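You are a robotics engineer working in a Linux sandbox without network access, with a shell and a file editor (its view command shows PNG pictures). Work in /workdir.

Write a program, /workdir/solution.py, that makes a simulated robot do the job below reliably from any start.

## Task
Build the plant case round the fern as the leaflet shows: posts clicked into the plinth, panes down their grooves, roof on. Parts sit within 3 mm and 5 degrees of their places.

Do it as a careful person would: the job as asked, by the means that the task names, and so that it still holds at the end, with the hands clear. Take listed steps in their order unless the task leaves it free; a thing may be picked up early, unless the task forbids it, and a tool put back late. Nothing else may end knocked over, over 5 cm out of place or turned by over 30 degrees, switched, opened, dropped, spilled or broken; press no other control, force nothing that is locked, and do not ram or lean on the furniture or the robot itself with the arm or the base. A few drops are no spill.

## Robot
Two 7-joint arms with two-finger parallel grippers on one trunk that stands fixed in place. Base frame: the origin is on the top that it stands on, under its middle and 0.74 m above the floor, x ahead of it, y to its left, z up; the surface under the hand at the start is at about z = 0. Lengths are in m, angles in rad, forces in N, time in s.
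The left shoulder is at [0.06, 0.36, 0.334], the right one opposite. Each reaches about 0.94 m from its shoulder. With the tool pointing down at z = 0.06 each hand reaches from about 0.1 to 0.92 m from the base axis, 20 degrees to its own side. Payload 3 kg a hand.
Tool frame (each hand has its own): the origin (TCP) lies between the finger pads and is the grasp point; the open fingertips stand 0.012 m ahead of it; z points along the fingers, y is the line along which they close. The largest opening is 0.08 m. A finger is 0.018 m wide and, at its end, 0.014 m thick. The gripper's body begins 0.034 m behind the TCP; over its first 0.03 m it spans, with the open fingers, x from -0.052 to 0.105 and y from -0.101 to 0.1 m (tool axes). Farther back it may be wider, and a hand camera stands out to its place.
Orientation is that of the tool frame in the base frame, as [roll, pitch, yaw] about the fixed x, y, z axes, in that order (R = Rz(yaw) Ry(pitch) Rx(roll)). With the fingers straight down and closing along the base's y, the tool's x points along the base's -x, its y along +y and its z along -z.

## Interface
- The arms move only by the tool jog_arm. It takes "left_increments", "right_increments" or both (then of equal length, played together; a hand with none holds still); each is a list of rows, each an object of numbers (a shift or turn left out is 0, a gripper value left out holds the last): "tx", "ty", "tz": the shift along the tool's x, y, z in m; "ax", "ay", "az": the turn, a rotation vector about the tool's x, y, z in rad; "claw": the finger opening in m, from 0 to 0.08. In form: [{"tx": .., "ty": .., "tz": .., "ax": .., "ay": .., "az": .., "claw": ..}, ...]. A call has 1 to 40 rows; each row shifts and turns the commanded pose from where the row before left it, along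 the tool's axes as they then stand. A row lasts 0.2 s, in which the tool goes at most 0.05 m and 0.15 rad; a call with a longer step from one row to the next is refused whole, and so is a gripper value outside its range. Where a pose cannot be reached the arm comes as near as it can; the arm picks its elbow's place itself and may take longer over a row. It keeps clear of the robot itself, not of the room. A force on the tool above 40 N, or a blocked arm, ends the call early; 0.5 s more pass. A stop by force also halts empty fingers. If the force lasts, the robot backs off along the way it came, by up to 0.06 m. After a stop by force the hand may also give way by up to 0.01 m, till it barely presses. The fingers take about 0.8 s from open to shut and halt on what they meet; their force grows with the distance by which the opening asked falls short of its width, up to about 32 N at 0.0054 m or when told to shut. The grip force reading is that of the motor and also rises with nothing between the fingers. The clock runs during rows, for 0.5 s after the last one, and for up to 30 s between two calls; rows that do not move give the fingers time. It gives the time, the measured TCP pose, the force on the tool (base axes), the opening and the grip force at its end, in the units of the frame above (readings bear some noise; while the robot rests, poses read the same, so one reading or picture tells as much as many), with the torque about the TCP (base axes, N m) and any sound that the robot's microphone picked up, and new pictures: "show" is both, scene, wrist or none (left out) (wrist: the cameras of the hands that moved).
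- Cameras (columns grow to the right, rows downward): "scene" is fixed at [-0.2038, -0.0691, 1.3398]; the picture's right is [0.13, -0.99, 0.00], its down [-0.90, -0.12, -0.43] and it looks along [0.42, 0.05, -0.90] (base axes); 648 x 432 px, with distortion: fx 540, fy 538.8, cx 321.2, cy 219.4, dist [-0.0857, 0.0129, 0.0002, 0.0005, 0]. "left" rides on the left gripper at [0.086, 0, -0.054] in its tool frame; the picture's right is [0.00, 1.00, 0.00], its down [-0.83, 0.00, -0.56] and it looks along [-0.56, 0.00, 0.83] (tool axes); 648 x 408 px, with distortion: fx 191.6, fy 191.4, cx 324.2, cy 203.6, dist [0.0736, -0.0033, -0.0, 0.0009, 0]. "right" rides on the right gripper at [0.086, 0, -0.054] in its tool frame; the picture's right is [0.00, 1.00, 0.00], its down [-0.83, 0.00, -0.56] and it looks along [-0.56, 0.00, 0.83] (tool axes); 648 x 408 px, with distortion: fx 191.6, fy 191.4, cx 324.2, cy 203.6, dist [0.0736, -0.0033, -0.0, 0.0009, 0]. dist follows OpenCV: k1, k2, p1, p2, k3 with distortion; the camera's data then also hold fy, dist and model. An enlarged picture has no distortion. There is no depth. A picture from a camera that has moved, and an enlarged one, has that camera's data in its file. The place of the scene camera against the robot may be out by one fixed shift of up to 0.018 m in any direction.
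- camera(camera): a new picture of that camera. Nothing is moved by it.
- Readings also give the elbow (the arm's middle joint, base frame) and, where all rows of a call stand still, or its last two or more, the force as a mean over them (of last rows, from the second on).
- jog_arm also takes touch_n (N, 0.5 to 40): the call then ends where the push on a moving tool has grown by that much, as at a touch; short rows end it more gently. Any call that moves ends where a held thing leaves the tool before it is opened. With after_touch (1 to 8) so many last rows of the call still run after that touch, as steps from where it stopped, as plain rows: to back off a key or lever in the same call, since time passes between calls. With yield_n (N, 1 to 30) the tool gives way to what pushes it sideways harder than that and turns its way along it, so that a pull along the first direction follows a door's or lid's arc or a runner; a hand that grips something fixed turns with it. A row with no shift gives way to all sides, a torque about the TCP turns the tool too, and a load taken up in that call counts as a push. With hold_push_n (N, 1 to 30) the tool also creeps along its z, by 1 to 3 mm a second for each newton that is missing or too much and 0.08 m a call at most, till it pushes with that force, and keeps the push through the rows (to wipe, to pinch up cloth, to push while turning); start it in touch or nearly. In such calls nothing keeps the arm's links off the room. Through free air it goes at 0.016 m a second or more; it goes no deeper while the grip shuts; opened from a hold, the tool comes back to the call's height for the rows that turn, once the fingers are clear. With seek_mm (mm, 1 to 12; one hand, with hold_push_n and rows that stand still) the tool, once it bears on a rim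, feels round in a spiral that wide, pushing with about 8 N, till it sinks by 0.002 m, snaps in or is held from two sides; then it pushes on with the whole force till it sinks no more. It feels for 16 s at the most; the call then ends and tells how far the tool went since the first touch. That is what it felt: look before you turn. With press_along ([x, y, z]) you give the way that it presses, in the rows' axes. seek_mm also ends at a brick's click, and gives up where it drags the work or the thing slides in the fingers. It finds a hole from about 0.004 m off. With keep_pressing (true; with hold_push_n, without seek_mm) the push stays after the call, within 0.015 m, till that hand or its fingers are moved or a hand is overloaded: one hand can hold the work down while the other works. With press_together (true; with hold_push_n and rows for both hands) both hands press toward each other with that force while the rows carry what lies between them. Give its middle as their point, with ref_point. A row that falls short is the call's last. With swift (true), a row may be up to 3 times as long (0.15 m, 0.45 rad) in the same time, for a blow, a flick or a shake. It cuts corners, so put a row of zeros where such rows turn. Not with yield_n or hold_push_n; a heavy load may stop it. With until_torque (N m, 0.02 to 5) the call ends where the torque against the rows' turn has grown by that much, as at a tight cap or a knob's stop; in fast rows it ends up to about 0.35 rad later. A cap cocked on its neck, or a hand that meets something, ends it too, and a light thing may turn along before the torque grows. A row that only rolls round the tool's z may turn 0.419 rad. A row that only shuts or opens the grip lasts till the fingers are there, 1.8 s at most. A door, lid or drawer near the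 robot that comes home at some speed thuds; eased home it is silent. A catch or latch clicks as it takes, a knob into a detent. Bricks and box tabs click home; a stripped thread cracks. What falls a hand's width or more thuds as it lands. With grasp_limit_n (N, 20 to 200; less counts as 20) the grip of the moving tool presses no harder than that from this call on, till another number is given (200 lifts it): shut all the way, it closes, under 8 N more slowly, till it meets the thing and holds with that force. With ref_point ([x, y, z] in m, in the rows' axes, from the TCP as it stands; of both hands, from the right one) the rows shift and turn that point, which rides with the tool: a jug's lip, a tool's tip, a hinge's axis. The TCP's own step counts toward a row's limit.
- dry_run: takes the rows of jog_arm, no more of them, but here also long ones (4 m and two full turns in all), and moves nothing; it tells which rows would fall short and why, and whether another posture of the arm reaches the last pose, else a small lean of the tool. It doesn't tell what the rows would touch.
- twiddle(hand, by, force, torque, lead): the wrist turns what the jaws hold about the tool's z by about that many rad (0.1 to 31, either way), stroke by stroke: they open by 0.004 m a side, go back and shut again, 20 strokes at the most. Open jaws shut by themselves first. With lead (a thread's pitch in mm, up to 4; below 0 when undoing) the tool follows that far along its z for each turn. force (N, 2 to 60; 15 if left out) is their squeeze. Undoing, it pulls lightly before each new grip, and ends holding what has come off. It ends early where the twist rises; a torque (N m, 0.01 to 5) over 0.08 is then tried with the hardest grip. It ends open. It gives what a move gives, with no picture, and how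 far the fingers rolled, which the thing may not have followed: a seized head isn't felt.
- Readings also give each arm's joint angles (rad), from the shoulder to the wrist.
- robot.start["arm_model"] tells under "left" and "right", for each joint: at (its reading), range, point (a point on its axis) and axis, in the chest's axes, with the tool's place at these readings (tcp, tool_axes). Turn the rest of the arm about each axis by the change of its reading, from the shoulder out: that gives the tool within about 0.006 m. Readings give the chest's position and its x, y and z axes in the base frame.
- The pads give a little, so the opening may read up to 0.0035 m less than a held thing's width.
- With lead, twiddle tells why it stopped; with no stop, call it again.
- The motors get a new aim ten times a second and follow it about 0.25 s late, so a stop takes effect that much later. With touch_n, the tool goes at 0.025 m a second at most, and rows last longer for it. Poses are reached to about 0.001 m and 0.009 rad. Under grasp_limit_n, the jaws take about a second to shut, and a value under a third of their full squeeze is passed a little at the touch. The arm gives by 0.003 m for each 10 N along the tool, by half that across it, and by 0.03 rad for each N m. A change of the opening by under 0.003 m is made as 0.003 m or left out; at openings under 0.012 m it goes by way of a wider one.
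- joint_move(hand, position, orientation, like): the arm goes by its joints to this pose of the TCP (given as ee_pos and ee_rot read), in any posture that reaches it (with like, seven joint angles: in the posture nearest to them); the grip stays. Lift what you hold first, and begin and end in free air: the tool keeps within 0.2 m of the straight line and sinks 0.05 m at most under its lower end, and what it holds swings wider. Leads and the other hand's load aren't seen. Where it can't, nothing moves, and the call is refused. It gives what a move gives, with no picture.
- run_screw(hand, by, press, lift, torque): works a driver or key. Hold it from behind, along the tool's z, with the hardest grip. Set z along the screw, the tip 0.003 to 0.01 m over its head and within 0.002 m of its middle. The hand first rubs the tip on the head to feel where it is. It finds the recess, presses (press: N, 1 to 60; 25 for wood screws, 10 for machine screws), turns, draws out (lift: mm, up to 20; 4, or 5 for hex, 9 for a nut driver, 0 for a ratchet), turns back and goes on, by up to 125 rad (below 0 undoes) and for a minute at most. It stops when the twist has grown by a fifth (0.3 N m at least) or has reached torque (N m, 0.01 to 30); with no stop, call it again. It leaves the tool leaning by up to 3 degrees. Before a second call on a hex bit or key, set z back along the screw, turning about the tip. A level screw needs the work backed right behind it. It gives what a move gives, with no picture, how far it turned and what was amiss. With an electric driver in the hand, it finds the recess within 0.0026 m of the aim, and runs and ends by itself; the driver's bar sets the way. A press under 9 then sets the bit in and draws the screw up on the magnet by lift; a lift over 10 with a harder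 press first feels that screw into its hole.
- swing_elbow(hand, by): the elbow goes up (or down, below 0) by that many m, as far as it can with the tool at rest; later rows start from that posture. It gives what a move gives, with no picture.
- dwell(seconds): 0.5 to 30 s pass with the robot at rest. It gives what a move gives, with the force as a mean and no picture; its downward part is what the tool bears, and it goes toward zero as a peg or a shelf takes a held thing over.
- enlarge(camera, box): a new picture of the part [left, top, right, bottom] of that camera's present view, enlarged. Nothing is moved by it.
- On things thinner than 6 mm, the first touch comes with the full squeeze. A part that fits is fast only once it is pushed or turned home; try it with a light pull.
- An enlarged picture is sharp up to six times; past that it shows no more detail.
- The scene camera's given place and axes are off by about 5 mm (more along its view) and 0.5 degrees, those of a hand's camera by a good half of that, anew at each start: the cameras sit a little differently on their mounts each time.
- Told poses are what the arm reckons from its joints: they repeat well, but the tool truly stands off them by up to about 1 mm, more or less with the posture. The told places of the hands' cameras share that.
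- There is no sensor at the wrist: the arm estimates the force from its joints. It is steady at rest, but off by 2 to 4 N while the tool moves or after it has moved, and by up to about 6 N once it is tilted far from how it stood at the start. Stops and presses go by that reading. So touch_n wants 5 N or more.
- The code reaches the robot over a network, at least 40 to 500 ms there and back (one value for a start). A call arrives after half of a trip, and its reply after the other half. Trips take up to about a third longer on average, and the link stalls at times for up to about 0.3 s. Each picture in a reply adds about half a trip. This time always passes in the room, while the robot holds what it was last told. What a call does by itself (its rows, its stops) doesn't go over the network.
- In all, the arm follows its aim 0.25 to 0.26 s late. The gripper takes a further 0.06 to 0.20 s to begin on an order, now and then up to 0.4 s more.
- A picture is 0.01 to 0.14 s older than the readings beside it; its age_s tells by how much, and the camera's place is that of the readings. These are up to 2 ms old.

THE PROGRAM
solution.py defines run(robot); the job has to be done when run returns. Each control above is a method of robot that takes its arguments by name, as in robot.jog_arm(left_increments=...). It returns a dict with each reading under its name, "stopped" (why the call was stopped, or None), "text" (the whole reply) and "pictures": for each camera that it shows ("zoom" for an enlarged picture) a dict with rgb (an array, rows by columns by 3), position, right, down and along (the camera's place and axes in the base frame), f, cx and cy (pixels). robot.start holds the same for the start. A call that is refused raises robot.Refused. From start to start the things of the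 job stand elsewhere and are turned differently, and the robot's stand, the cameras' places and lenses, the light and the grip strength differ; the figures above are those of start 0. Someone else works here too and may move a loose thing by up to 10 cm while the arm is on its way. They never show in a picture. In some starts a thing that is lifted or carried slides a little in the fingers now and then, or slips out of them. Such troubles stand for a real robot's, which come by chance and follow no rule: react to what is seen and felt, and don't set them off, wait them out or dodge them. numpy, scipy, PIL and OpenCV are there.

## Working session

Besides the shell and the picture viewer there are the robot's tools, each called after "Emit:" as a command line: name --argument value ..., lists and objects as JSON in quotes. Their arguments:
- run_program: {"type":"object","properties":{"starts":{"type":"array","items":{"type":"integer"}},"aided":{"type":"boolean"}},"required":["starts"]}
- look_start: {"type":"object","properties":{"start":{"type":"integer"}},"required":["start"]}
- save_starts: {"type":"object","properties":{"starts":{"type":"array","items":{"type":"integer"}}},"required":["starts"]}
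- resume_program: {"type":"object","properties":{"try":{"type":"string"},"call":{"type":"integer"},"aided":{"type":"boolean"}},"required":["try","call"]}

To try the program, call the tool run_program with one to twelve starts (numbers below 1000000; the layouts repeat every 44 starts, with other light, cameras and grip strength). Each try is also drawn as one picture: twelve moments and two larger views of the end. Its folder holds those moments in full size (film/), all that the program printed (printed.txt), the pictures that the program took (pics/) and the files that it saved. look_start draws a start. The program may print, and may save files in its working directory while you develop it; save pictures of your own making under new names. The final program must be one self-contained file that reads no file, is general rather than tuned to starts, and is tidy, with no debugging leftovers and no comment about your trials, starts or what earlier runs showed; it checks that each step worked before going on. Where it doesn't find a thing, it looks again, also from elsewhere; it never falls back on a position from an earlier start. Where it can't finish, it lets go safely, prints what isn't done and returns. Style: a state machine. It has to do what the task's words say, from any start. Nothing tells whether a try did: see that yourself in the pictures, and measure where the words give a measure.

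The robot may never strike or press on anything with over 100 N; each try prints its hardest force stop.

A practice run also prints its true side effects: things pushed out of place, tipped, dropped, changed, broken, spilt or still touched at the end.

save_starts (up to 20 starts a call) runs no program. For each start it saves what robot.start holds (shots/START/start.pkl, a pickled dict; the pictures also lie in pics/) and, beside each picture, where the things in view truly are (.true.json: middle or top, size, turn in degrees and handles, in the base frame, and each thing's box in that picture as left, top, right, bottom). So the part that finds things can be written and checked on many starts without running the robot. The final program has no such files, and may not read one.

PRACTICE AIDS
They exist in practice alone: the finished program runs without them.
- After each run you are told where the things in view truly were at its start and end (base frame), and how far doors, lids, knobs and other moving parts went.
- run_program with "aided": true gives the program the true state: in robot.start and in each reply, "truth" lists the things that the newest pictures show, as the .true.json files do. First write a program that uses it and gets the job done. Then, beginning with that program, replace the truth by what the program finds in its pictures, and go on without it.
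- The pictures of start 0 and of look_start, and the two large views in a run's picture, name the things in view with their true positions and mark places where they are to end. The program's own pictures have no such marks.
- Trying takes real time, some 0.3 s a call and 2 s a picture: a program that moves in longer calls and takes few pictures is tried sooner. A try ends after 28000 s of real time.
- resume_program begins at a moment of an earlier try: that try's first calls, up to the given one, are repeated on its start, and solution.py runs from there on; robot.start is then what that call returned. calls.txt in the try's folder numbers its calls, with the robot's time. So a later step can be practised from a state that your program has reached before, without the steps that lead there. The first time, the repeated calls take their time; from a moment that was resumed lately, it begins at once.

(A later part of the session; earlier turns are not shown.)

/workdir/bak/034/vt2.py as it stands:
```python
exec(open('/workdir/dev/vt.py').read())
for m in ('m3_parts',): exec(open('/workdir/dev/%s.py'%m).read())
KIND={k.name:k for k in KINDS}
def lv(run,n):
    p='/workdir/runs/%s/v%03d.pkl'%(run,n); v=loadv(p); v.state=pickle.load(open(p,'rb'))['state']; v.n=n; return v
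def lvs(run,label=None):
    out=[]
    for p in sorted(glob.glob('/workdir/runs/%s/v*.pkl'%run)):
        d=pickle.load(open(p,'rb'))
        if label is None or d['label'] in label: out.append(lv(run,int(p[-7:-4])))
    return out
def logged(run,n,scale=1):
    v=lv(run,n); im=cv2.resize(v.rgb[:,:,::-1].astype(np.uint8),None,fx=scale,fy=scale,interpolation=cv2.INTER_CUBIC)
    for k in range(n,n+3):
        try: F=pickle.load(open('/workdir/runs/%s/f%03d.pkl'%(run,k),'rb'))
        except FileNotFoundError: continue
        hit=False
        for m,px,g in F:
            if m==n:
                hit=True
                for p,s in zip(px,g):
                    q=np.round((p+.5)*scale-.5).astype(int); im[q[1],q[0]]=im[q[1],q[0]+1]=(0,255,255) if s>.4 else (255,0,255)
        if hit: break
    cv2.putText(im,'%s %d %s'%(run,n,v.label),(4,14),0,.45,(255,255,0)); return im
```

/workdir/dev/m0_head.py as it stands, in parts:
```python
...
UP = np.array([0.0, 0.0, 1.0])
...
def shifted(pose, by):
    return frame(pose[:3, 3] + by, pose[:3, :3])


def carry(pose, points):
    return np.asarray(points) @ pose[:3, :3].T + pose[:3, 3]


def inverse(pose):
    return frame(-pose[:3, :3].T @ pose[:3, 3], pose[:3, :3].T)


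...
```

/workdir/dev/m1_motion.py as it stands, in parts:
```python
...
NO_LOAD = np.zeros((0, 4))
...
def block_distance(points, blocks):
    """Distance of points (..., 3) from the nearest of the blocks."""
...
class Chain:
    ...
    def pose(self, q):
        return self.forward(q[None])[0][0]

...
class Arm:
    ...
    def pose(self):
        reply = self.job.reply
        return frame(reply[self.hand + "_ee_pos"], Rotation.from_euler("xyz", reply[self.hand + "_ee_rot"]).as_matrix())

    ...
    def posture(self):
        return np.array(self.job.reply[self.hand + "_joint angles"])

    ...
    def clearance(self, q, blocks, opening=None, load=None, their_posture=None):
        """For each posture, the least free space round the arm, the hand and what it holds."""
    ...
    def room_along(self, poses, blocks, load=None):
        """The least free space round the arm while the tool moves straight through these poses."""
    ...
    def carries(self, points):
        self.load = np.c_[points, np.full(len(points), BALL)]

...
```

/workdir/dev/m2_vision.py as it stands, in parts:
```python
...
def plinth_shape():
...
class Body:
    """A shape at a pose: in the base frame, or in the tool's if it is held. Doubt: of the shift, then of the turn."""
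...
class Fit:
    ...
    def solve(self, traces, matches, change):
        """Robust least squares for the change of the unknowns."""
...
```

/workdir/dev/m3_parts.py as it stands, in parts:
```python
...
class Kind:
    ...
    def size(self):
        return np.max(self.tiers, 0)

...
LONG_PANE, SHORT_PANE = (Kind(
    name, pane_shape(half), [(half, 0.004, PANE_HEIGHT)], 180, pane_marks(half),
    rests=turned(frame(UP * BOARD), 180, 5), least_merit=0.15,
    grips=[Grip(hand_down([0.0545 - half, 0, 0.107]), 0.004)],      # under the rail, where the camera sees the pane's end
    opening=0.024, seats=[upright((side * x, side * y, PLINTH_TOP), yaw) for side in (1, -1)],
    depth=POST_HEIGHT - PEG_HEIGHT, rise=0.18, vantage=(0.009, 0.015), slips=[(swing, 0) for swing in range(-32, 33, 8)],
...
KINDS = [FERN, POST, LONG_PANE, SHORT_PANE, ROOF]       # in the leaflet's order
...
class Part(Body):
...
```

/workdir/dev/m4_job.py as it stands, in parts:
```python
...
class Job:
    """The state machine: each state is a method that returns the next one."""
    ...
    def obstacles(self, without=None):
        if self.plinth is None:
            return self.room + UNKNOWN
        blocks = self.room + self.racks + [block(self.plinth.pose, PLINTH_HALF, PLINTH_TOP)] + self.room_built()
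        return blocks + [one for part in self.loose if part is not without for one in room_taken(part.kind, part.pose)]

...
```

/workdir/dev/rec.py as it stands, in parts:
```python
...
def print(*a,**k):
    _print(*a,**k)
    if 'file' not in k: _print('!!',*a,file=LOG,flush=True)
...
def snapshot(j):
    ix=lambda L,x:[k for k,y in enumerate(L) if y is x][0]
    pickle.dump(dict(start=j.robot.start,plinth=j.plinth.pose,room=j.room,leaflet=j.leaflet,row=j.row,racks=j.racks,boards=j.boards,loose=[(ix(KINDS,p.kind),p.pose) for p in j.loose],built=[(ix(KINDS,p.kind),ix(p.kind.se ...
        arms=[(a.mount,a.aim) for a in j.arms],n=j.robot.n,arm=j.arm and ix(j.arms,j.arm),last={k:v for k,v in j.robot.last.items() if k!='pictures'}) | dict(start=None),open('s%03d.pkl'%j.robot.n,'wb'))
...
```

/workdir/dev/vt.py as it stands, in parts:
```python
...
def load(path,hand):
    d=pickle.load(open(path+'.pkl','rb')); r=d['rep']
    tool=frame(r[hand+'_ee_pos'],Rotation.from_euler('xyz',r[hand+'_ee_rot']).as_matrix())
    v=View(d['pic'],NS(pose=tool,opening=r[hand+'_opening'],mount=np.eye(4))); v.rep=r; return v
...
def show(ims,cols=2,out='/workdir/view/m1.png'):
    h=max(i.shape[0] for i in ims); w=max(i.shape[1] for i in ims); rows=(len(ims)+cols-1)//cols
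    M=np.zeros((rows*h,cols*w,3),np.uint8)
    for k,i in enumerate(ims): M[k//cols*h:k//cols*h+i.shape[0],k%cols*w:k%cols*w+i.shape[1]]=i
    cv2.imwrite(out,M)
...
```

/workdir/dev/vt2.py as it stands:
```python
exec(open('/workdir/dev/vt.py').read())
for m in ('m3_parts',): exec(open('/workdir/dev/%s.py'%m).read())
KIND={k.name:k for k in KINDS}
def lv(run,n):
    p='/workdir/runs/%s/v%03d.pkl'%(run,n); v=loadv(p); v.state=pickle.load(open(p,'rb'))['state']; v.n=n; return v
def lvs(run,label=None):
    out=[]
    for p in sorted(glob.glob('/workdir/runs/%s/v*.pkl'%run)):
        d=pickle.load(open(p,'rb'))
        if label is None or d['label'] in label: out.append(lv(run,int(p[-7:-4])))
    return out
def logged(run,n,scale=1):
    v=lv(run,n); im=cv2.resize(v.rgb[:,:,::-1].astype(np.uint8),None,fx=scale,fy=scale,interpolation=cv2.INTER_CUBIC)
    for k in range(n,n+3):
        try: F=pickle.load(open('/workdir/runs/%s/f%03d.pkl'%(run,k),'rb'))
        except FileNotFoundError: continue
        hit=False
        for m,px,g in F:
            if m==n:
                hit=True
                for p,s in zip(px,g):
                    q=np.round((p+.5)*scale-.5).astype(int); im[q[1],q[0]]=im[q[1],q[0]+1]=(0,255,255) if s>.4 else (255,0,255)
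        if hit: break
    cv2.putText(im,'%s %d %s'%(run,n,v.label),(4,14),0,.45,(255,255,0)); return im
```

Emit:
run_program --starts '[3008,3009,3010,3011,3012,3013,3014,3015]' --aided true

```text
start 3008: the program ran to its end; ended at 190 s after 81 calls; force stops 0; side effects: pc pane3 is still touched; picture: runs/042_start3008/film.png
truly, at the start (base frame, m): slate plinth middle [0.313, -0.048, 0.015], turned -4.0 degrees; potted button fern middle [0.29, -0.155, 0.037], turned 2.0 degrees; long pane middle [0.489, -0.375, 0.075], turned -90.0 degrees; short pane middle [0.324, -0.375, 0.075], turned -90.0 degrees; short pane middle [0.379, -0.375, 0.075], turned -90.0 degrees; long pane middle [0.434, -0.375, 0.075], turned -90.0 degrees; hipped roof middle [0.367, 0.233, 0.047], turned -178.0 degrees; corner post middle [0.237, 0.347, 0.087], turned -86.0 degrees; corner post middle [0.242, 0.277, 0.087], turned -86.0 degrees; corner post middle [0.247, 0.208, 0.087], turned -86.0 degrees; corner post middle [0.251, 0.138, 0.087], turned -86.0 degrees; right case parts board middle [0.37, -0.375, 0.019], turned -90.0 degrees; case leaflet middle [0.64, -0.07, 0.133], turned -90.0 degrees; left case parts board middle [0.349, 0.25, 0.014], turned -86.0 degrees; potted snake plant middle [0.652, 0.485, 0.289], turned 90.0 degrees
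truly, at the end (base frame, m): slate plinth middle [0.313, -0.048, 0.015], turned -4.0 degrees; potted button fern middle [0.29, -0.155, 0.037], turned 2.0 degrees; long pane middle [0.489, -0.375, 0.075], turned -90.0 degrees; short pane middle [0.324, -0.375, 0.075], turned -90.0 degrees; short pane middle [0.379, -0.375, 0.075], turned -90.0 degrees; long pane middle [0.318, 0.011, 0.266], turned -4.0 degrees; hipped roof middle [0.367, 0.233, 0.047], turned -178.0 degrees; corner post middle [0.237, 0.347, 0.087], turned -86.0 degrees; corner post middle [0.242, 0.277, 0.087], turned -86.0 degrees; corner post middle [0.247, 0.208, 0.087], turned -86.0 degrees; corner post middle [0.251, 0.138, 0.087], turned -86.0 degrees; left case parts board middle [0.349, 0.25, 0.014], turned -86.0 degrees; case leaflet middle [0.64, -0.07, 0.133], turned -90.0 degrees
test offset 0 -22
held well after 2
t 188.2 calls 81 cpu 30 MB 779

start 3009: the program ran to its end; ended at 499 s after 197 calls; force stops 0; side effects: none; picture: runs/042_start3009/film.png
truly, at the start (base frame, m): slate plinth middle [0.278, 0.028, 0.015], turned -128.0 degrees; potted button fern middle [0.187, -0.2, 0.06], turned 68.0 degrees; long pane middle [0.438, -0.275, 0.075], turned -90.0 degrees; short pane middle [0.273, -0.275, 0.075], turned -90.0 degrees; short pane middle [0.328, -0.275, 0.075], turned -90.0 degrees; long pane middle [0.383, -0.275, 0.075], turned -90.0 degrees; hipped roof middle [0.343, 0.386, 0.047], turned -11.0 degrees; corner post middle [0.214, 0.449, 0.087], turned -91.0 degrees; corner post middle [0.212, 0.379, 0.087], turned -91.0 degrees; corner post middle [0.21, 0.309, 0.087], turned -91.0 degrees; corner post middle [0.209, 0.239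, 0.087], turned -91.0 degrees; case leaflet middle [0.595, 0.023, 0.133], turned -91.0 degrees; potted snake plant middle [0.603, 0.585, 0.289], turned 90.0 degrees; left case parts board middle [0.316, 0.341, 0.014], turned -91.0 degrees; yellow cloth middle [0.398, 0.648, 0.025], its own corners [[0.466, 0.712, 0.001], [0.411, 0.628, 0.001], [0.316, 0.516, 0.001], [0.359, 0.741, 0.004]], 25% lying open; right case parts board middle [0.32, -0.275, 0.019], turned -90.0 degrees
truly, at the end (base frame, m): slate plinth middle [0.278, 0.028, 0.015], turned -128.0 degrees; potted button fern middle [0.187, -0.2, 0.06], turned 68.0 degrees; long pane middle [0.503, -0.346, 0.022], turned -104.0 degrees; short pane middle [0.273, -0.275, 0.075], turned -90.0 degrees; short pane middle [0.328, -0.275, 0.075], turned -90.0 degrees; long pane middle [0.383, -0.275, 0.075], turned -90.0 degrees; hipped roof middle [0.343, 0.386, 0.047], turned -11.0 degrees; corner post middle [0.214, 0.449, 0.087], turned -91.0 degrees; corner post middle [0.212, 0.379, 0.087], turned -91.0 degrees; corner post middle [0.21, 0.309, 0.087], turned -91.0 degrees; corner post middle [0.209, 0.239, 0.087], turned -91.0 degrees
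{'kind': 'long pane', 'nth': 0, 'frac': 0.46270813252350684}
dropped by the test
the long pane lay too tight for a grip
the long pane lay too tight for a grip
the long pane lay too tight for a grip
the long pane lay too tight for a grip
the long pane lay too tight for a grip
the long pane lay too tight for a grip
not done: long pane, long pane, fern, post, post, post, post, short pane, short pane, roof
t 498.6 calls 197 cpu 152 MB 1839

start 3010: the program ran to its end; ended at 159 s after 79 calls; force stops 0; side effects: pc pane3 is still touched; picture: runs/042_start3010/film.png
truly, at the start (base frame, m): slate plinth middle [0.317, -0.016, 0.015], turned -180.0 degrees; potted button fern middle [0.174, -0.261, 0.051], turned -163.0 degrees; long pane middle [0.489, -0.325, 0.075], turned -90.0 degrees; short pane middle [0.324, -0.325, 0.075], turned -90.0 degrees; short pane middle [0.379, -0.325, 0.075], turned -90.0 degrees; long pane middle [0.434, -0.325, 0.075], turned -90.0 degrees; hipped roof middle [0.378, 0.257, 0.047], turned 173.0 degrees; corner post middle [0.245, 0.384, 0.087], turned -92.0 degrees; corner post middle [0.243, 0.314, 0.087], turned -92.0 degrees; corner post middle [0.241, 0.244, 0.087], turned -92.0 degrees; corner post middle [0.238, 0.174, 0.087], turned -92.0 degrees; case leaflet middle [0.64, -0.02, 0.133], turned -90.0 degrees; potted snake plant middle [0.652, 0.535, 0.289], turned 90.0 degrees; right case parts board middle [0.37, -0.325, 0.019], turned -90.0 degrees; left case parts board middle [0.347, 0.275, 0.014], turned -92.0 degrees
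truly, at the end (base frame, m): slate plinth middle [0.317, -0.016, 0.015], turned -180.0 degrees; potted button fern middle [0.174, -0.261, 0.051], turned -163.0 degrees; long pane middle [0.489, -0.325, 0.075], turned -90.0 degrees; short pane middle [0.324, -0.325, 0.075], turned -90.0 degrees; short pane middle [0.379, -0.325, 0.075], turned -90.0 degrees; long pane middle [0.316, 0.045, 0.266], turned 0.0 degrees; hipped roof middle [0.378, 0.257, 0.047], turned 173.0 degrees; corner post middle [0.245, 0.384, 0.087], turned -92.0 degrees; corner post middle [0.243, 0.314, 0.087], turned -92.0 degrees; corner post middle [0.241, 0.244, 0.087], turned -92.0 degrees; corner post middle [0.238, 0.174, 0.087], turned -92.0 degrees; left case parts board middle [0.347, 0.275, 0.014], turned -92.0 degrees; case leaflet middle [0.64, -0.02, 0.133], turned -90.0 degrees
test offset 0 22
held well after 2
t 157.8 calls 79 cpu 29 MB 734

start 3011: the program ran to its end; ended at 270 s after 110 calls; force stops 0; side effects: pc pane1 is still touched; picture: runs/042_start3011/film.png
truly, at the start (base frame, m): slate plinth middle [0.407, -0.105, 0.015], turned -160.0 degrees; potted button fern middle [0.251, -0.149, 0.027], turned -179.0 degrees; long pane middle [0.488, -0.375, 0.075], turned -90.0 degrees; short pane middle [0.323, -0.375, 0.075], turned -90.0 degrees; short pane middle [0.378, -0.375, 0.075], turned -90.0 degrees; long pane middle [0.433, -0.375, 0.075], turned -90.0 degrees; hipped roof middle [0.408, 0.19, 0.047], turned 105.0 degrees; corner post middle [0.228, 0.333, 0.087], turned -83.0 degrees; corner post middle [0.236, 0.264, 0.087], turned -83.0 degrees; corner post middle [0.245, 0.194, 0.087], turned -83.0 degrees;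 corner post middle [0.254, 0.125, 0.087], turned -83.0 degrees; case leaflet middle [0.646, -0.063, 0.133], turned -90.0 degrees; right case parts board middle [0.37, -0.375, 0.019], turned -90.0 degrees; left case parts board middle [0.345, 0.242, 0.014], turned -83.0 degrees; potted snake plant middle [0.653, 0.485, 0.289], turned 90.0 degrees
truly, at the end (base frame, m): slate plinth middle [0.407, -0.105, 0.015], turned -160.0 degrees; potted button fern middle [0.251, -0.149, 0.027], turned -179.0 degrees; long pane middle [0.488, -0.375, 0.075], turned -90.0 degrees; short pane middle [0.483, -0.077, 0.265], turned 111.0 degrees; short pane middle [0.383, -0.375, 0.074], turned -90.0 degrees; long pane middle [0.433, -0.375, 0.075], turned -90.0 degrees; hipped roof middle [0.408, 0.19, 0.047], turned 105.0 degrees; corner post middle [0.228, 0.333, 0.087], turned -83.0 degrees; corner post middle [0.236, 0.264, 0.087], turned -83.0 degrees; corner post middle [0.245, 0.194, 0.087], turned -83.0 degrees; corner post middle [0.254, 0.125, 0.087], turned -83.0 degrees; case leaflet middle [0.646, -0.063, 0.133], turned -90.0 degrees; right case parts board middle [0.37, -0.375, 0.019], turned -90.0 degrees
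{'kind': 'short pane', 'nth': 0, 'frac': 0.4028902150158208}
dropped by the test
held well after 2
t 268.3 calls 110 cpu 56 MB 1850

start 3012: the program ran to its end; ended at 161 s after 81 calls; force stops 0; side effects: pc pane0 is still touched; picture: runs/042_start3012/film.png
truly, at the start (base frame, m): slate plinth middle [0.298, -0.08, 0.015], turned 31.0 degrees; potted button fern middle [0.22, -0.283, 0.06], turned -17.0 degrees; long pane middle [0.488, -0.375, 0.075], turned -90.0 degrees; short pane middle [0.323, -0.375, 0.075], turned -90.0 degrees; short pane middle [0.378, -0.375, 0.075], turned -90.0 degrees; long pane middle [0.433, -0.375, 0.075], turned -90.0 degrees; hipped roof middle [0.473, 0.273, 0.047], turned -169.0 degrees; corner post middle [0.243, 0.358, 0.087], turned -88.0 degrees; corner post middle [0.245, 0.288, 0.087], turned -88.0 degrees; corner post middle [0.247, 0.218, 0.087], turned -88.0 degrees; corner post middle [0.249, 0.148, 0.087], turned -88.0 degrees; potted snake plant middle [0.653, 0.485, 0.289], turned 90.0 degrees; right case parts board middle [0.37, -0.375, 0.019], turned -90.0 degrees; case leaflet middle [0.64, -0.07, 0.133], turned -90.0 degrees; left case parts board middle [0.351, 0.256, 0.014], turned -88.0 degrees; yellow cloth middle [0.448, 0.548, 0.025], its own corners [[0.516, 0.612, 0.001], [0.461, 0.528, 0.001], [0.366, 0.416, 0.001], [0.409, 0.641, 0.004]], 25% lying open
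truly, at the end (base frame, m): slate plinth middle [0.298, -0.08, 0.015], turned 31.0 degrees; potted button fern middle [0.22, -0.283, 0.06], turned -17.0 degrees; long pane middle [0.268, -0.028, 0.266], turned 30.0 degrees; short pane middle [0.323, -0.375, 0.075], turned -90.0 degrees; short pane middle [0.378, -0.375, 0.075], turned -90.0 degrees; long pane middle [0.433, -0.375, 0.075], turned -90.0 degrees; hipped roof middle [0.473, 0.273, 0.047], turned -169.0 degrees; corner post middle [0.243, 0.358, 0.087], turned -88.0 degrees; corner post middle [0.245, 0.288, 0.087], turned -88.0 degrees; corner post middle [0.247, 0.218, 0.087], turned -88.0 degrees; corner post middle [0.249, 0.148, 0.087], turned -88.0 degrees; left case parts board middle [0.351, 0.256, 0.014], turned -88.0 degrees; case leaflet middle [0.64, -0.07, 0.133], turned -90.0 degrees
test offset 0 -22
held well after 2
t 160.1 calls 81 cpu 28 MB 708

start 3013: the program ran to its end; ended at 313 s after 143 calls; force stops 1, the hardest at 40 N; side effects: none; picture: runs/042_start3013/film.png
truly, at the start (base frame, m): slate plinth middle [0.382, 0.017, 0.015], turned -36.0 degrees; long pane middle [0.488, -0.275, 0.075], turned -90.0 degrees; short pane middle [0.323, -0.275, 0.075], turned -90.0 degrees; short pane middle [0.378, -0.275, 0.075], turned -90.0 degrees; long pane middle [0.433, -0.275, 0.075], turned -90.0 degrees; hipped roof middle [0.409, 0.266, 0.047], turned 81.0 degrees; corner post middle [0.243, 0.441, 0.087], turned -87.0 degrees; corner post middle [0.246, 0.371, 0.087], turned -87.0 degrees; corner post middle [0.25, 0.302, 0.087], turned -87.0 degrees; corner post middle [0.253, 0.232, 0.087], turned -87.0 degrees; case leaflet middle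 [0.647, 0.031, 0.133], turned -89.0 degrees; left case parts board middle [0.353, 0.341, 0.014], turned -87.0 degrees; right case parts board middle [0.37, -0.275, 0.019], turned -90.0 degrees; potted snake plant middle [0.653, 0.585, 0.289], turned 90.0 degrees
truly, at the end (base frame, m): slate plinth middle [0.382, 0.017, 0.015], turned -36.0 degrees; potted button fern middle [0.121, -0.125, 0.051], turned -82.0 degrees; long pane middle [0.488, -0.275, 0.075], turned -90.0 degrees; short pane middle [0.319, -0.414, 0.012], turned 121.0 degrees; short pane middle [0.378, -0.275, 0.075], turned -90.0 degrees; long pane middle [0.433, -0.275, 0.075], turned -90.0 degrees; hipped roof middle [0.409, 0.266, 0.047], turned 81.0 degrees; corner post middle [0.243, 0.441, 0.087], turned -87.0 degrees; corner post middle [0.246, 0.371, 0.087], turned -87.0 degrees; corner post middle [0.25, 0.302, 0.087], turned -87.0 degrees; corner post middle [0.253, 0.232, 0.087], turned -87.0 degrees
{'kind': 'short pane', 'nth': 0, 'frac': 0.5590285379314566}
dropped by the test
the fingers did not close on the short pane
the right arm was stopped on its way
the right arm was stopped on its way
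the short pane has to be taken in another way
the right arm has no free way
the right arm has no free way
not done: short pane, short pane, fern, post, post, post, post, long pane, long pane, roof
t 312.9 calls 138 cpu 101 MB 1705

start 3014: the program ran to its end; ended at 189 s after 79 calls; force stops 0; side effects: pc pane1 is still touched; picture: runs/042_start3014/film.png
truly, at the start (base frame, m): slate plinth middle [0.413, 0.018, 0.015], turned 71.0 degrees; potted button fern middle [0.073, -0.192, 0.051], turned -162.0 degrees; long pane middle [0.488, -0.275, 0.075], turned -90.0 degrees; short pane middle [0.323, -0.275, 0.075], turned -90.0 degrees; short pane middle [0.378, -0.275, 0.075], turned -90.0 degrees; long pane middle [0.433, -0.275, 0.075], turned -90.0 degrees; hipped roof middle [0.44, 0.383, 0.047], turned 62.0 degrees; corner post middle [0.262, 0.435, 0.087], turned -91.0 degrees; corner post middle [0.261, 0.365, 0.087], turned -91.0 degrees; corner post middle [0.26, 0.295, 0.087], turned -91.0 degrees; corner post middle [0.258, 0.225, 0.087], turned -91.0 degrees; case leaflet middle [0.64, 0.03, 0.133], turned -90.0 degrees; right case parts board middle [0.37, -0.275, 0.019], turned -90.0 degrees; left case parts board middle [0.365, 0.328, 0.014], turned -91.0 degrees; potted snake plant middle [0.653, 0.585, 0.289], turned 90.0 degrees; yellow cloth middle [0.448, 0.648, 0.025], its own corners [[0.516, 0.712, 0.001], [0.461, 0.628, 0.001], [0.366, 0.516, 0.001], [0.409, 0.741, 0.004]], 25% lying open
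truly, at the end (base frame, m): slate plinth middle [0.413, 0.018, 0.015], turned 71.0 degrees; potted button fern middle [0.073, -0.192, 0.051], turned -162.0 degrees; long pane middle [0.488, -0.275, 0.075], turned -90.0 degrees; short pane middle [0.388, -0.058, 0.267], turned 161.0 degrees; short pane middle [0.378, -0.275, 0.075], turned -90.0 degrees; long pane middle [0.433, -0.275, 0.075], turned -90.0 degrees; hipped roof middle [0.44, 0.383, 0.047], turned 62.0 degrees; corner post middle [0.262, 0.435, 0.087], turned -91.0 degrees; corner post middle [0.261, 0.365, 0.087], turned -91.0 degrees; corner post middle [0.26, 0.295, 0.087], turned -91.0 degrees; corner post middle [0.258, 0.225, 0.087], turned -91.0 degrees; case leaflet middle [0.64, 0.03, 0.133], turned -90.0 degrees; right case parts board middle [0.37, -0.275, 0.019], turned -90.0 degrees
test offset 0.03 0
held well after 2
t 186.5 calls 78 cpu 29 MB 710

start 3015: the program ran to its end; ended at 428 s after 177 calls; force stops 0; side effects: none; picture: runs/042_start3015/film.png
truly, at the start (base frame, m): slate plinth middle [0.313, -0.075, 0.015], turned 79.0 degrees; potted button fern middle [0.25, -0.239, 0.06], turned 70.0 degrees; long pane middle [0.489, -0.375, 0.075], turned -90.0 degrees; short pane middle [0.324, -0.375, 0.075], turned -90.0 degrees; short pane middle [0.379, -0.375, 0.075], turned -90.0 degrees; long pane middle [0.434, -0.375, 0.075], turned -90.0 degrees; hipped roof middle [0.47, 0.277, 0.047], turned 79.0 degrees; corner post middle [0.241, 0.342, 0.087], turned -91.0 degrees; corner post middle [0.239, 0.272, 0.087], turned -91.0 degrees; corner post middle [0.237, 0.202, 0.087], turned -91.0 degrees; corner post middle [0.236, 0.132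, 0.087], turned -91.0 degrees; case leaflet middle [0.643, -0.059, 0.133], turned -89.0 degrees; left case parts board middle [0.343, 0.234, 0.014], turned -91.0 degrees; right case parts board middle [0.37, -0.375, 0.019], turned -90.0 degrees; potted snake plant middle [0.652, 0.485, 0.289], turned 90.0 degrees
truly, at the end (base frame, m): slate plinth middle [0.313, -0.075, 0.015], turned 79.0 degrees; potted button fern middle [0.25, -0.239, 0.06], turned 70.0 degrees; long pane middle [0.493, -0.375, 0.074], turned -90.0 degrees; short pane middle [0.324, -0.375, 0.075], turned -90.0 degrees; short pane middle [0.379, -0.375, 0.075], turned -90.0 degrees; long pane middle [0.441, -0.399, 0.058], turned -91.0 degrees; hipped roof middle [0.47, 0.277, 0.047], turned 79.0 degrees; corner post middle [0.241, 0.342, 0.087], turned -91.0 degrees; corner post middle [0.239, 0.272, 0.087], turned -91.0 degrees; corner post middle [0.237, 0.202, 0.087], turned -91.0 degrees; corner post middle [0.236, 0.132, 0.087], turned -91.0 degrees
{'kind': 'long pane', 'nth': 0, 'frac': 0.4996286320953063}
dropped by the test
no arm can take the long pane
no arm can take the long pane
no arm can take the long pane
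no arm can take the long pane
no arm can take the long pane
no arm can take the long pane
not done: long pane, long pane, fern, post, post, post, post, short pane, short pane, roof
t 428.1 calls 177 cpu 158 MB 1869
```

```bash
cd /workdir && awk '/dropped by the test/{f=1} f' runs/042_start3013/log.txt | grep -v -E "survey (joi|camera|jog)|# case|truth (slate|corner|hipped|potted)|found.*<(post|roof|fern)" | cut -c1-230 | awk 'NR>14' | head -48
```

```text
    truth short pane [0.378, -0.275, 0.075] yaw -90.0 tilt 1 mine-true [-128.8  682.8    0. ] yaw 93.4 tilt 0.4
  # found 0.5721 <short pane [ 490.  -294.1    8.2] rot [-0.65  0.05 90.25] sup 0.39/0>
    truth short pane [0.378, -0.275, 0.075] yaw -90.0 tilt 1 mine-true [111.3 -19.   -1.3] yaw 90.3 tilt 0.7
  # found 0.5409 <short pane [ 490.7 -253.9    7.8] rot [-0.85  0.11 89.72] sup 0.37/0>
    truth short pane [0.378, -0.275, 0.075] yaw -90.0 tilt 1 mine-true [111.7  21.2  -1.7] yaw 89.7 tilt 0.9
  # found 0.5373 <short pane [ 433.8 -257.3    9.2] rot [-0.4   0.19 90.73] sup 0.38/0>
    truth short pane [0.378, -0.275, 0.075] yaw -90.0 tilt 1 mine-true [55.3 17.9 -0.3] yaw 90.7 tilt 0.4
  # found 0.6301 <short pane [249.7 407.8   9.5] rot [-0.41  0.05 93.4 ] sup 0.35/0>
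    truth short pane [0.378, -0.275, 0.075] yaw -90.0 tilt 1 mine-true [-128.8  682.8    0. ] yaw 93.4 tilt 0.4
  # found 0.4555 <short pane [252.  336.2   8.9] rot [ 0.18 -0.03 92.99] sup 0.27/0>
    truth short pane [0.378, -0.275, 0.075] yaw -90.0 tilt 1 mine-true [-125.8  611.2   -0.6] yaw 93.0 tilt 0.2
  # found 0.8220 <short pane [ 374.4 -375.6    7.7] rot [ 88.26  -0.07 -57.24] sup 0.54/0>
    truth short pane [0.318, -0.412, 0.012] yaw 123.0 tilt 89 mine-true [ 1.4  1.  -2.3] yaw -57.2 tilt 88.3
  # found 0.5113 <short pane [156.9 697.6   9.4] rot [45.81 -5.73 35.42] sup 0.10/0>
    truth short pane [0.378, -0.275, 0.075] yaw -90.0 tilt 1 mine-true [-197.6  931.7  -20.2] yaw 35.4 tilt 46.1
  # found 0.4902 <short pane [417.7 311.1  -7.4] rot [ -84.11   -1.09 -179.31] sup 0.15/0>
    truth short pane [0.378, -0.275, 0.075] yaw -90.0 tilt 1 mine-true [ 40.6 521.  -75.6] yaw -179.3 tilt 84.1
  # plan short pane right 13.4888 [ 16.2  15.  124. ] rot [90.  0.  0.]
65 approach jog right t 139.5 [0.2383, -0.1914, 0.3362] [-3.14, -0.784, -3.14] F [1.4, 1.7, -2.0] o 0.0241 {'e': '-0.3 0.0 -0.2'}  
66 approach joi right t 141.2 [0.2219, -0.1442, 0.4285] [-3.138, -0.778, 3.14] F [2.1, 1.0, -1.0] o 0.0241 {'e': '-0.3 -0.0 0.8'}  
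67 approach joi right t 143.1 [0.4469, -0.0992, 0.3305] [2.834, -0.871, 2.156] F [-2.8, 3.2, -0.3] o 0.0241 {'e': '-0.5 -0.4 -0.2'}  
68 approach joi right t 145.1 [0.5348, -0.3469, 0.1855] [-2.953, -0.758, 0.307] F [-3.7, 2.8, 1.8] o 0.0241 {'e': '-0.4 -0.3 -0.3'}  
69 approach joi right t 147.0 [0.2804, -0.4552, 0.0967] [3.115, -0.005, -1.002] F [-0.4, 2.0, -0.6] o 0.0241 {'e': '-0.7 -0.4 0.3'}  
70 sight jog right t 149.8 [0.3232, -0.4277, 0.1148] [3.115, -0.003, -0.998] F [-1.2, 0.9, -1.3] o 0.0241 {'touch_n': 12, 'e': '-0.4 -0.3 -0.1'}  
71 sight enlarge {'camera': 'right', 'box': [204, 115, 438, 262]} 
72 sight jog right t 151.3 [0.2807, -0.4551, 0.0962] [3.112, -0.003, -0.997] F [0.1, 1.9, 0.0] o 0.0241 {'e': '-0.4 -0.3 -0.2'}  
73 sight enlarge {'camera': 'right', 'box': [109, 114, 378, 283]} 
  # sight <short pane [ 373.8 -375.8   11.3] rot [ 89.15  -0.4  -57.19] sup 0.50/0>
    truth short pane [0.318, -0.412, 0.012] yaw 123.0 tilt 89 mine-true [0.7 0.7 0.3] yaw -57.2 tilt 89.2
74 sight jog right t 153.3 [0.2784, -0.4558, 0.0986] [3.128, -0.012, -0.995] F [-0.5, 1.8, -0.9] o 0.0241 {'touch_n': 10, 'e': '-0.7 -0.3 0.3'}  
75 take jog right t 156.5 [0.2784, -0.4563, 0.0349] [3.129, -0.007, -0.998] F [0.1, 2.0, 1.0] o 0.0241 {'touch_n': 8, 'e': '-0.1 0.1 0.6'}  
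76 take jog right t 158.4 [0.2785, -0.4571, 0.0258] [3.129, -0.007, -0.998] F [-0.2, 2.3, 2.0] o 0.0241 {'touch_n': 5, 'e': '0.1 -0.5 9.5'} stopped in row 7 (right hand): the force on the tool passed its limit at 40 N (the reading
77 take jog right t 159.6 [0.2784, -0.457, 0.0259] [3.129, -0.007, -0.998] F [0.1, 2.1, 2.5] o 0.0 {'e': '-0.0 -0.5 0.1'}  
!! the fingers did not close on the short pane
78 recover jog right t 160.7 [0.2784, -0.457, 0.0259] [3.129, -0.007, -0.998] F [-0.3, 2.2, 1.6] o 0.0241 {'e': '-0.0 -0.5 0.1'}  
79 recover jog right t 163.4 [0.2779, -0.4564, 0.0755] [3.129, -0.007, -0.998] F [-0.3, 1.0, -0.4] o 0.0241 {'touch_n': 12, 'e': '-0.5 0.1 -0.3'}  
80 recover joi right t 165.2 [0.5512, -0.4159, 0.2394] [-2.904, -0.723, -0.354] F [-0.8, 0.8, -0.4] o 0.0241 {'e': '-0.1 -0.0 -0.3'}  
81 recover joi right t 166.7 [0.64, -0.1595, 0.426] [2.648, -1.0, 1.078] F [-2.4, 1.9, 1.2] o 0.0241 {'e': '-0.2 -0.1 -0.4'}  
82 recover joi right t 168.8 [0.5542, -0.1191, 0.662] [2.244, 0.117, 2.393] F [-1.5, 2.3, 0.3] o 0.0241 {'e': '-0.3 -0.4 0.1'}  
83 recover joi right t 170.8 [0.3918, -0.3614, 0.7926] [-3.14, 0.642, -3.136] F [-1.4, 1.6, -0.4] o 0.0241 {'e': '-0.7 -1.4 -0.0'}  
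  # found 0.7520 <long pane [ 490.2 -274.1    8.3] rot [-0.59 -0.04 89.84] sup 0.48/0>
    truth long pane [0.488, -0.275, 0.075] yaw -90.0 tilt 1 mine-true [ 1.5  0.9 -1.2] yaw 89.8 tilt 0.6
  # found 0.6390 <long pane [ 435.8 -274.1    8.2] rot [-0.92 -0.05 89.82] sup 0.45/0>
    truth long pane [0.433, -0.275, 0.075] yaw -90.0 tilt 1 mine-true [ 1.8  0.9 -1.3] yaw 89.8 tilt 0.9
  # found 0.4059 <long pane [ 379.4 -254.4    8.5] rot [-0.42 -0.04 90.14] sup 0.26/0>
    truth long pane [0.433, -0.275, 0.075] yaw -90.0 tilt 1 mine-true [-54.1  20.5  -1. ] yaw 90.1 tilt 0.4
  # found 0.6237 <short pane [ 489.4 -293.8    8.5] rot [-0.37 -0.06 90.38] sup 0.36/0>
    truth short pane [0.378, -0.275, 0.075] yaw -90.0 tilt 1 mine-true [110.9 -18.9  -1. ] yaw 90.4 tilt 0.4
```

```bash
cd /workdir && grep -h "stopped in" runs/042_start3013/log.txt runs/040_*/log.txt runs/042_start3011/log.txt runs/042_start3009/log.txt | sed 's/\[[^]]*\] F/F/' | cut -c1-290 | head -20; grep -n -B3 -A3 "stopped on its way" runs/042_start3013/log.txt | cut -c1-260 | head -20; grep "# plan" runs/042_start3013/log.txt
```

```text
76 take jog right t 158.4 [0.2785, -0.4571, 0.0258] F [-0.2, 2.3, 2.0] o 0.0241 {'touch_n': 5, 'e': '0.1 -0.5 9.5'} stopped in row 7 (right hand): the force on the tool passed its limit at 40 N (the readings are from after the stop) 
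129 take jog right t 265.5 [0.2582, -0.4314, 0.0274] F [1.1, 1.3, 1.3] o 0.0241 {'touch_n': 5, 'e': '0.9 0.4 11.3'} stopped in row 6 (right hand): the force on the tool changed by as much as was asked 
132 give_up jog right t 301.2 [0.2576, -0.4313, 0.0273] F [-0.6, 1.7, 0.7] o 0.0127 {'touch_n': 8, 'e': '0.1 0.4 27.6'} stopped in row 6 (right hand): the force on the tool changed by as much as was asked 
83 pinch jog right t 174.4 [0.4021, -0.1458, 0.0432] F [-0.9, -1.9, 5.9] o 0.0271 {'touch_n': 5, 'e': '1.1 -1.7 12.1'} stopped in row 5 (right hand): the force on the tool changed by as much as was asked 
85 pinch jog right t 165.4 [0.4093, -0.5041, 0.0184] F [-1.3, -1.8, -0.1] o 0.027 {'touch_n': 5, 'e': '0.9 0.5 12.0'} stopped in row 5 (right hand): the force on the tool changed by as much as was asked 
75 take jog right t 177.6 [0.4545, -0.1627, 0.042] F [-0.4, -0.4, 0.8] o 0.0238 {'touch_n': 5, 'e': '0.5 -1.0 11.5'} stopped in row 5 (right hand): the force on the tool changed by as much as was asked 
299-107 approach joi right t 224.5 [0.3345, -0.4486, 0.0869] [-2.997, -0.548, -1.227] F [0.6, 0.0, 0.2] o 0.0241 {'e': '0.7 0.2 -0.2'}  
300-108 approach joint_move REFUSED it found no way there; nothing moved {'position': array([ 0.27, -0.45,  0.09]), 'like': array([ 1.65,  0.36, -1.87,  2.97, -2.54,  0.  ,  0.22])} from [ 1.5   0.28 -1.7   2.89 -2.34  0.17  0.22]
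301-108 approach jog right t 227.0 [0.3007, -0.4475, 0.0889] [-3.098, -0.499, -1.106] F [0.6, 0.5, -0.1] o 0.0241 {'e': '31.4 -0.9 -1.6'}  
302:!! the right arm was stopped on its way
303-  # plan short pane right 19.9003 [ 32.5  15.  124. ] rot [ -90.    0. -155.]
304-109 approach jog right t 228.6 [0.3008, -0.4475, 0.0888] [-3.098, -0.499, -1.108] F [0.6, 0.5, -0.2] o 0.0241 {'e': '0.1 0.0 -0.1'}  
305-110 approach joi right t 232.0 [0.6108, -0.3257, 0.3189] [-2.403, 0.189, -2.122] F [-1.3, 1.4, -0.8] o 0.0241 {'e': '0.9 -0.3 0.2'}  
--
309-113 approach joi right t 238.5 [0.3406, -0.4591, 0.1164] [3.033, 0.473, 2.138] F [0.8, 0.1, 1.3] o 0.0241 {'e': '-0.4 0.2 -0.3'}  
310-114 approach joint_move REFUSED it found no way there; nothing moved {'position': array([ 0.27, -0.45,  0.09]), 'like': array([ 1.64,  0.46, -1.25,  2.95,  2.6 , -0.01, -1.16])} from [ 1.72  0.52 -1.43  2.91  2.29  0.11 -0.94]
311-114 approach jog right t 239.5 [0.3246, -0.4568, 0.1111] [3.065, 0.464, 2.135] F [1.1, 0.9, -0.6] o 0.0241 {'e': '55.3 -10.2 20.6'}  
312:!! the right arm was stopped on its way
313-  # plan short pane right 11.1138 [  0.  15. 124.] rot [90.  0.  0.]
314-115 approach jog right t 241.1 [0.3247, -0.4569, 0.1111] [3.065, 0.464, 2.135] F [1.0, 0.9, -0.7] o 0.0241 {'e': '0.1 -0.1 0.0'}  
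315-116 approach joi right t 242.9 [0.3205, -0.4576, 0.0802] [2.969, 0.304, 1.686] F [-0.3, 0.5, -0.1] o 0.0241 {'e': '0.3 0.2 0.3'}  
  # plan short pane left 2.5782 [  0.   0. 107.] rot [180.   0. 180.]
  # plan short pane right 13.4888 [ 16.2  15.  124. ] rot [90.  0.  0.]
  # plan short pane right 19.8280 [ 32.5  15.  124. ] rot [90.  0. 25.]
  # plan short pane right 19.9003 [ 32.5  15.  124. ] rot [ -90.    0. -155.]
  # plan short pane right 11.1138 [  0.  15. 124.] rot [90.  0.  0.]
  # plan short pane right 11.1530 [-16.2  15.  124. ] rot [90.  0.  0.]
```

```bash
cd /workdir && tail -n 22 runs/042_start3013/log.txt | cut -c1-200; awk '/dropped by the test/{f=1} f' runs/042_start3009/log.txt | grep -E "push|!!|# plan|found.*long pane.*rot \[ *-?[0-9]{2}" | cut -c1-200 | head -16; grep -E "found.*long pane.*rot \[ *-?([0-9]{2}|[3-9])" -A1 runs/042_start3015/log.txt | head -6
```

```text
124 sight enlarge {'camera': 'right', 'box': [187, 69, 456, 238]} 
125 sight jog right t 258.5 [0.2585, -0.4301, 0.0972] [3.126, -0.005, -1.024] F [0.6, 1.6, 0.9] o 0.0241 {'e': '0.3 0.4 -0.0'}  
126 sight enlarge {'camera': 'right', 'box': [72, 59, 387, 258]} 
  # sight <short pane [ 371.6 -381.2   10.4] rot [ 88.74   0.   -58.65] sup 0.45/0>
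    truth short pane [0.315, -0.417, 0.012] yaw 121.0 tilt 89 mine-true [ 0.6  1.7 -0.2] yaw -58.6 tilt 88.7
127 sight jog right t 260.6 [0.2592, -0.4312, 0.098] [3.124, -0.005, -1.026] F [0.6, 1.2, 0.6] o 0.0241 {'touch_n': 10, 'e': '0.4 -0.3 -0.1'}  
128 take jog right t 263.7 [0.2582, -0.4317, 0.0347] [3.119, 0.0, -1.026] F [0.5, 1.5, 0.5] o 0.0241 {'touch_n': 8, 'e': '0.6 -0.1 0.6'}  
129 take jog right t 265.5 [0.2582, -0.4314, 0.0274] [3.119, 0.0, -1.026] F [1.1, 1.3, 1.3] o 0.0241 {'touch_n': 5, 'e': '0.9 0.4 11.3'} stopped in row 6 (right hand): the force on the tool changed by
130 take jog right t 266.7 [0.258, -0.4314, 0.0276] [3.119, 0.0, -1.026] F [0.6, 0.8, 1.8] o 0.0127 {'e': '0.5 0.3 0.2'}  
131 take jog right t 268.1 [0.258, -0.4312, 0.0777] [3.117, 0.0, -1.025] F [-1.3, 0.7, -0.2] o 0.0127 {'e': '0.5 0.5 0.3'}  
  # meeting 2.6520 [ 0.  0. 18.] rot [  0.   0. 180.]
!! the right arm has no free way
!! the right arm has no free way
!! not done: short pane, short pane, fern, post, post, post, post, long pane, long pane, roof
132 give_up jog right t 301.2 [0.2576, -0.4313, 0.0273] [3.119, 0.0, -1.026] F [-0.6, 1.7, 0.7] o 0.0127 {'touch_n': 8, 'e': '0.1 0.4 27.6'} stopped in row 6 (right hand): the force on the tool change
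133 give_up jog right t 302.2 [0.2575, -0.4313, 0.0274] [3.121, 0.0, -1.026] F [-1.2, 1.3, 0.0] o 0.0238 {'e': '-0.0 0.4 0.1'}  
134 give_up jog right t 303.6 [0.2589, -0.4317, 0.0978] [3.117, -0.004, -1.024] F [-1.6, 1.6, -0.6] o 0.0238 {'e': '0.1 -0.8 0.5'}  
135 give_up joi right t 305.3 [0.495, -0.4431, 0.1931] [-3.005, -0.656, -0.311] F [-2.6, 0.3, -0.8] o 0.0238 {'e': '0.4 0.1 -0.2'}  
136 give_up joi right t 307.5 [0.6364, -0.2984, 0.4052] [2.49, -1.079, 1.114] F [-2.9, 2.5, 0.4] o 0.0238 {'e': '-0.1 -1.1 0.3'}  
137 give_up joi right t 309.0 [0.5786, -0.0892, 0.6243] [1.792, -0.592, 2.41] F [-2.4, 1.7, 0.7] o 0.0238 {'e': '-0.9 -0.5 0.0'}  
138 give_up joi right t 312.9 [0.3928, -0.3597, 0.7919] [3.14, 0.64, 3.138] F [-1.9, 1.2, 0.1] o 0.0238 {'e': '0.3 0.3 -0.7'}  
!! t 312.9 calls 138 cpu 101 MB 1705
!! dropped by the test
  # found 0.7818 <long pane [ 439.  -332.8   43.2] rot [-106.14   -0.13 -103.71] sup 0.41/0>
  # found 0.5078 <long pane [ 475.8 -397.6   43.9] rot [ 94.18 -20.59 163.35] sup 0.26/0>
  # found 0.5042 <long pane [ 60.7 635.   85.2] rot [53.52 14.16 21.28] sup 0.27/0>
66 push jog right t 141.2 [0.2385, -0.1912, 0.336] [3.142, -0.782, 3.142] F [2.0, 0.6, -0.6] o 0.0 {'e': '-0.1 0.2 -0.4'}  
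67 push joi right t 143.2 [0.3118, -0.2926, 0.4588] [2.695, -0.503, 2.478] F [0.2, 0.0, -0.2] o 0.0 {'e': '0.2 -0.3 0.2'}  
68 push joi right t 146.0 [0.5882, -0.3074, 0.1075] [-3.14, 0.0, 2.62] F [-0.3, -0.5, 1.4] o 0.0 {'e': '0.6 -0.4 0.5'}  
69 push jog right t 149.3 [0.588, -0.3073, 0.0367] [-3.14, 0.0, 2.62] F [-0.9, 0.7, 0.3] o 0.0 {'touch_n': 6, 'e': '0.4 -0.3 -0.3'}  
70 push jog right t 152.7 [0.5541, -0.3664, 0.0365] [-3.142, 0.002, 2.62] F [0.7, 1.2, 0.1] o 0.0 {'touch_n': 8, 'e': '1.0 0.4 -0.5'}  
71 push jog right t 153.5 [0.5586, -0.3571, 0.0462] [-3.14, 0.0, 2.62] F [-1.0, -2.4, -1.2] o 0.0 {'e': '0.5 1.0 -0.8'}  
!! the long pane lay too tight for a grip
  # found 0.8071 <long pane [ 441.2 -332.6   38.7] rot [105.78   0.33  76.27] sup 0.59/0>
  # found 0.4591 <long pane [ 79.9 552.9 190.5] rot [-89.46 -30.51 -80.12] sup 0.16/0>
  # found 0.4591 <long pane [176.2 686.7  99.7] rot [-92.86  34.33 114.18] sup 0.09/0>
92 push jog right t 206.7 [0.2263, -0.1473, 0.3368] [3.14, -0.782, -3.136] F [2.7, -1.5, 1.0] o 0.0 {'e': '0.3 -0.4 -0.5'}  
93 push joi right t 209.2 [0.5714, -0.388, 0.1396] [-3.138, -0.005, -3.14] F [-1.1, 2.2, 1.4] o 0.0 {'e': '0.7 -0.3 0.2'}  
  # found 0.6623 <long pane [ 497.4 -399.8  117.6] rot [135.52   1.8  -90.81] sup 0.35/0>
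    truth long pane [0.441, -0.399, 0.058] yaw -91.0 tilt 45 mine-true [10.6  1.3 12.9] yaw -90.8 tilt 135.5
  # found 0.5756 <long pane [ 395.3 -396.2   12.3] rot [45.71 -1.53 88.52] sup 0.53/0>
    truth long pane [0.441, -0.399, 0.058] yaw -91.0 tilt 45 mine-true [ 1.1  0.3 -0. ] yaw 88.5 tilt 45.7
  # found 0.4829 <long pane [ 447.1 -445.1  117.5] rot [  89.31  -13.73 -178.8 ] sup 0.21/0>
    truth long pane [0.441, -0.399, 0.058] yaw -91.0 tilt 45 mine-true [ 5.  19.4 60.3] yaw -178.8 tilt 89.3
```

```bash
cd /workdir && python3 - <<'E'
exec(open('/workdir/dev/vt2.py').read())
ims=[]
for run in ('042_start3009','042_start3015'):
    V=[v for v in lvs(run,['survey']) if v.hand=='right' and v.size[0]==648 and v.lens.any()]
    ims+=[logged(run,V[3].n)[:300],logged(run,V[4].n)[:300]]
show(ims)
E
```

```text
(no output)
```

View /workdir/view/m1.png

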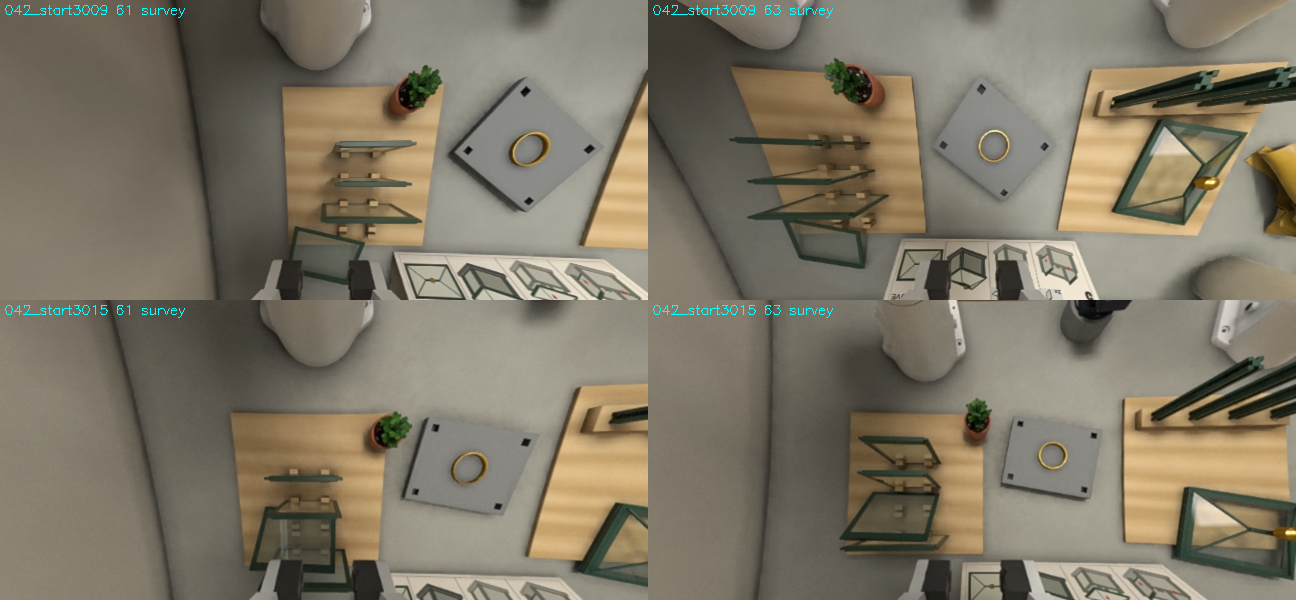

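```bash
cd /workdir && cat >> dev/fake2.py <<'E'
def snapjob(run,n=None,view=None):
    import glob
    d='/workdir/runs/%s/'%run; S=pickle.load(open(d+'s%03d.pkl'%n if n else sorted(glob.glob(d+'s[0-9]*.pkl'))[-1],'rb'))
    j=Job(NS(start=pickle.load(open(d+'start.pkl','rb')))); j.reply={**j.reply,**S['last']}
    if view: j.reply={**j.reply,**pickle.load(open(d+'v%03d.pkl'%view,'rb'))['rep']}
    j.plinth=Body(plinth_shape(),S['plinth']); j.leaflet,j.row,j.racks,j.boards=S['leaflet'],S['row'],S['racks'],S['boards']
    K=[KIND[k] for k in S['names']] if 'names' in S else KINDS
    j.loose=[Part(K[k],p) for k,p in S['loose']]
    for k,s,p in S['built']: b=Part(K[k],p); b.seat=K[k].seats[s]; j.built.append(b)
    for a,(m,aim) in zip(j.arms,S['arms']): a.mount,a.aim=m,aim
    return j
KIND={k.name:k for k in KINDS}
def setq(j,arm,q):
    p=arm.chain.pose(q); j.reply={**j.reply,arm.hand+'_joint angles':list(q),arm.hand+'_ee_pos':p[:3,3],arm.hand+'_ee_rot':Rotation.from_matrix(p[:3,:3]).as_euler('xyz')}; arm.aim=p
E
sed -i "s/pickle.dump(dict(start=j.robot.start,plinth=j.plinth.pose,/pickle.dump(dict(names=[k.name for k in KINDS],start=j.robot.start,plinth=j.plinth.pose,/" dev/rec.py
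ls runs/042_start3013/s*.pkl; python3 - <<'E'
exec(open('/workdir/dev/fake2.py').read())
KINDS.remove(SHORT_PANE); KINDS.insert(0,SHORT_PANE)
j=snapjob('042_start3013',None,126); a=j.arm=j.arms[1]; p=[p for p in j.loose if p.askew][0]; j.loose.remove(p)
g=SHORT_PANE.spare_grips[[k for k,g in enumerate(SHORT_PANE.spare_grips) if abs(g.pose[0,3]+.0162)<.001 and g.pose[0,0]>0][0]]
print(a.posture, a.chain.low,a.chain.high)
q,_=a.chain.solve(a.posture[None],shifted(a.pose,-UP*.02)[None],5,False); setq(j,a,q[0]); j.reply['right_opening']=.0127
j.part=p; p.held=True; p.pose=inverse(g.pose); a.carries(carry(p.pose,SHORT_PANE.balls))
print(q,'clear',a.clearance(q,j.obstacles()),a.clearance(q,j.obstacles(),load=NO_LOAD))
for h in (.02,.05,.08,.1,.15,.2): print(h,a.room_along([shifted(a.pose,UP*h)],j.obstacles(),NO_LOAD),a.chain.solve(a.posture[None],shifted(a.pose,UP*h)[None],9,False)[0])
pts=carry(a.pose,a.load[:,:3])
for b in j.obstacles()+j.columns:
    d=block_distance(pts,[b]).min()
    if d<.04: print(np.round(b,3),d)
E
```

```text
runs/042_start3013/start.pklTraceback (most recent call last):
  File "<stdin>", line 3, in <module>
  File "<string>", line 28, in snapjob
IndexError: list index out of range
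```

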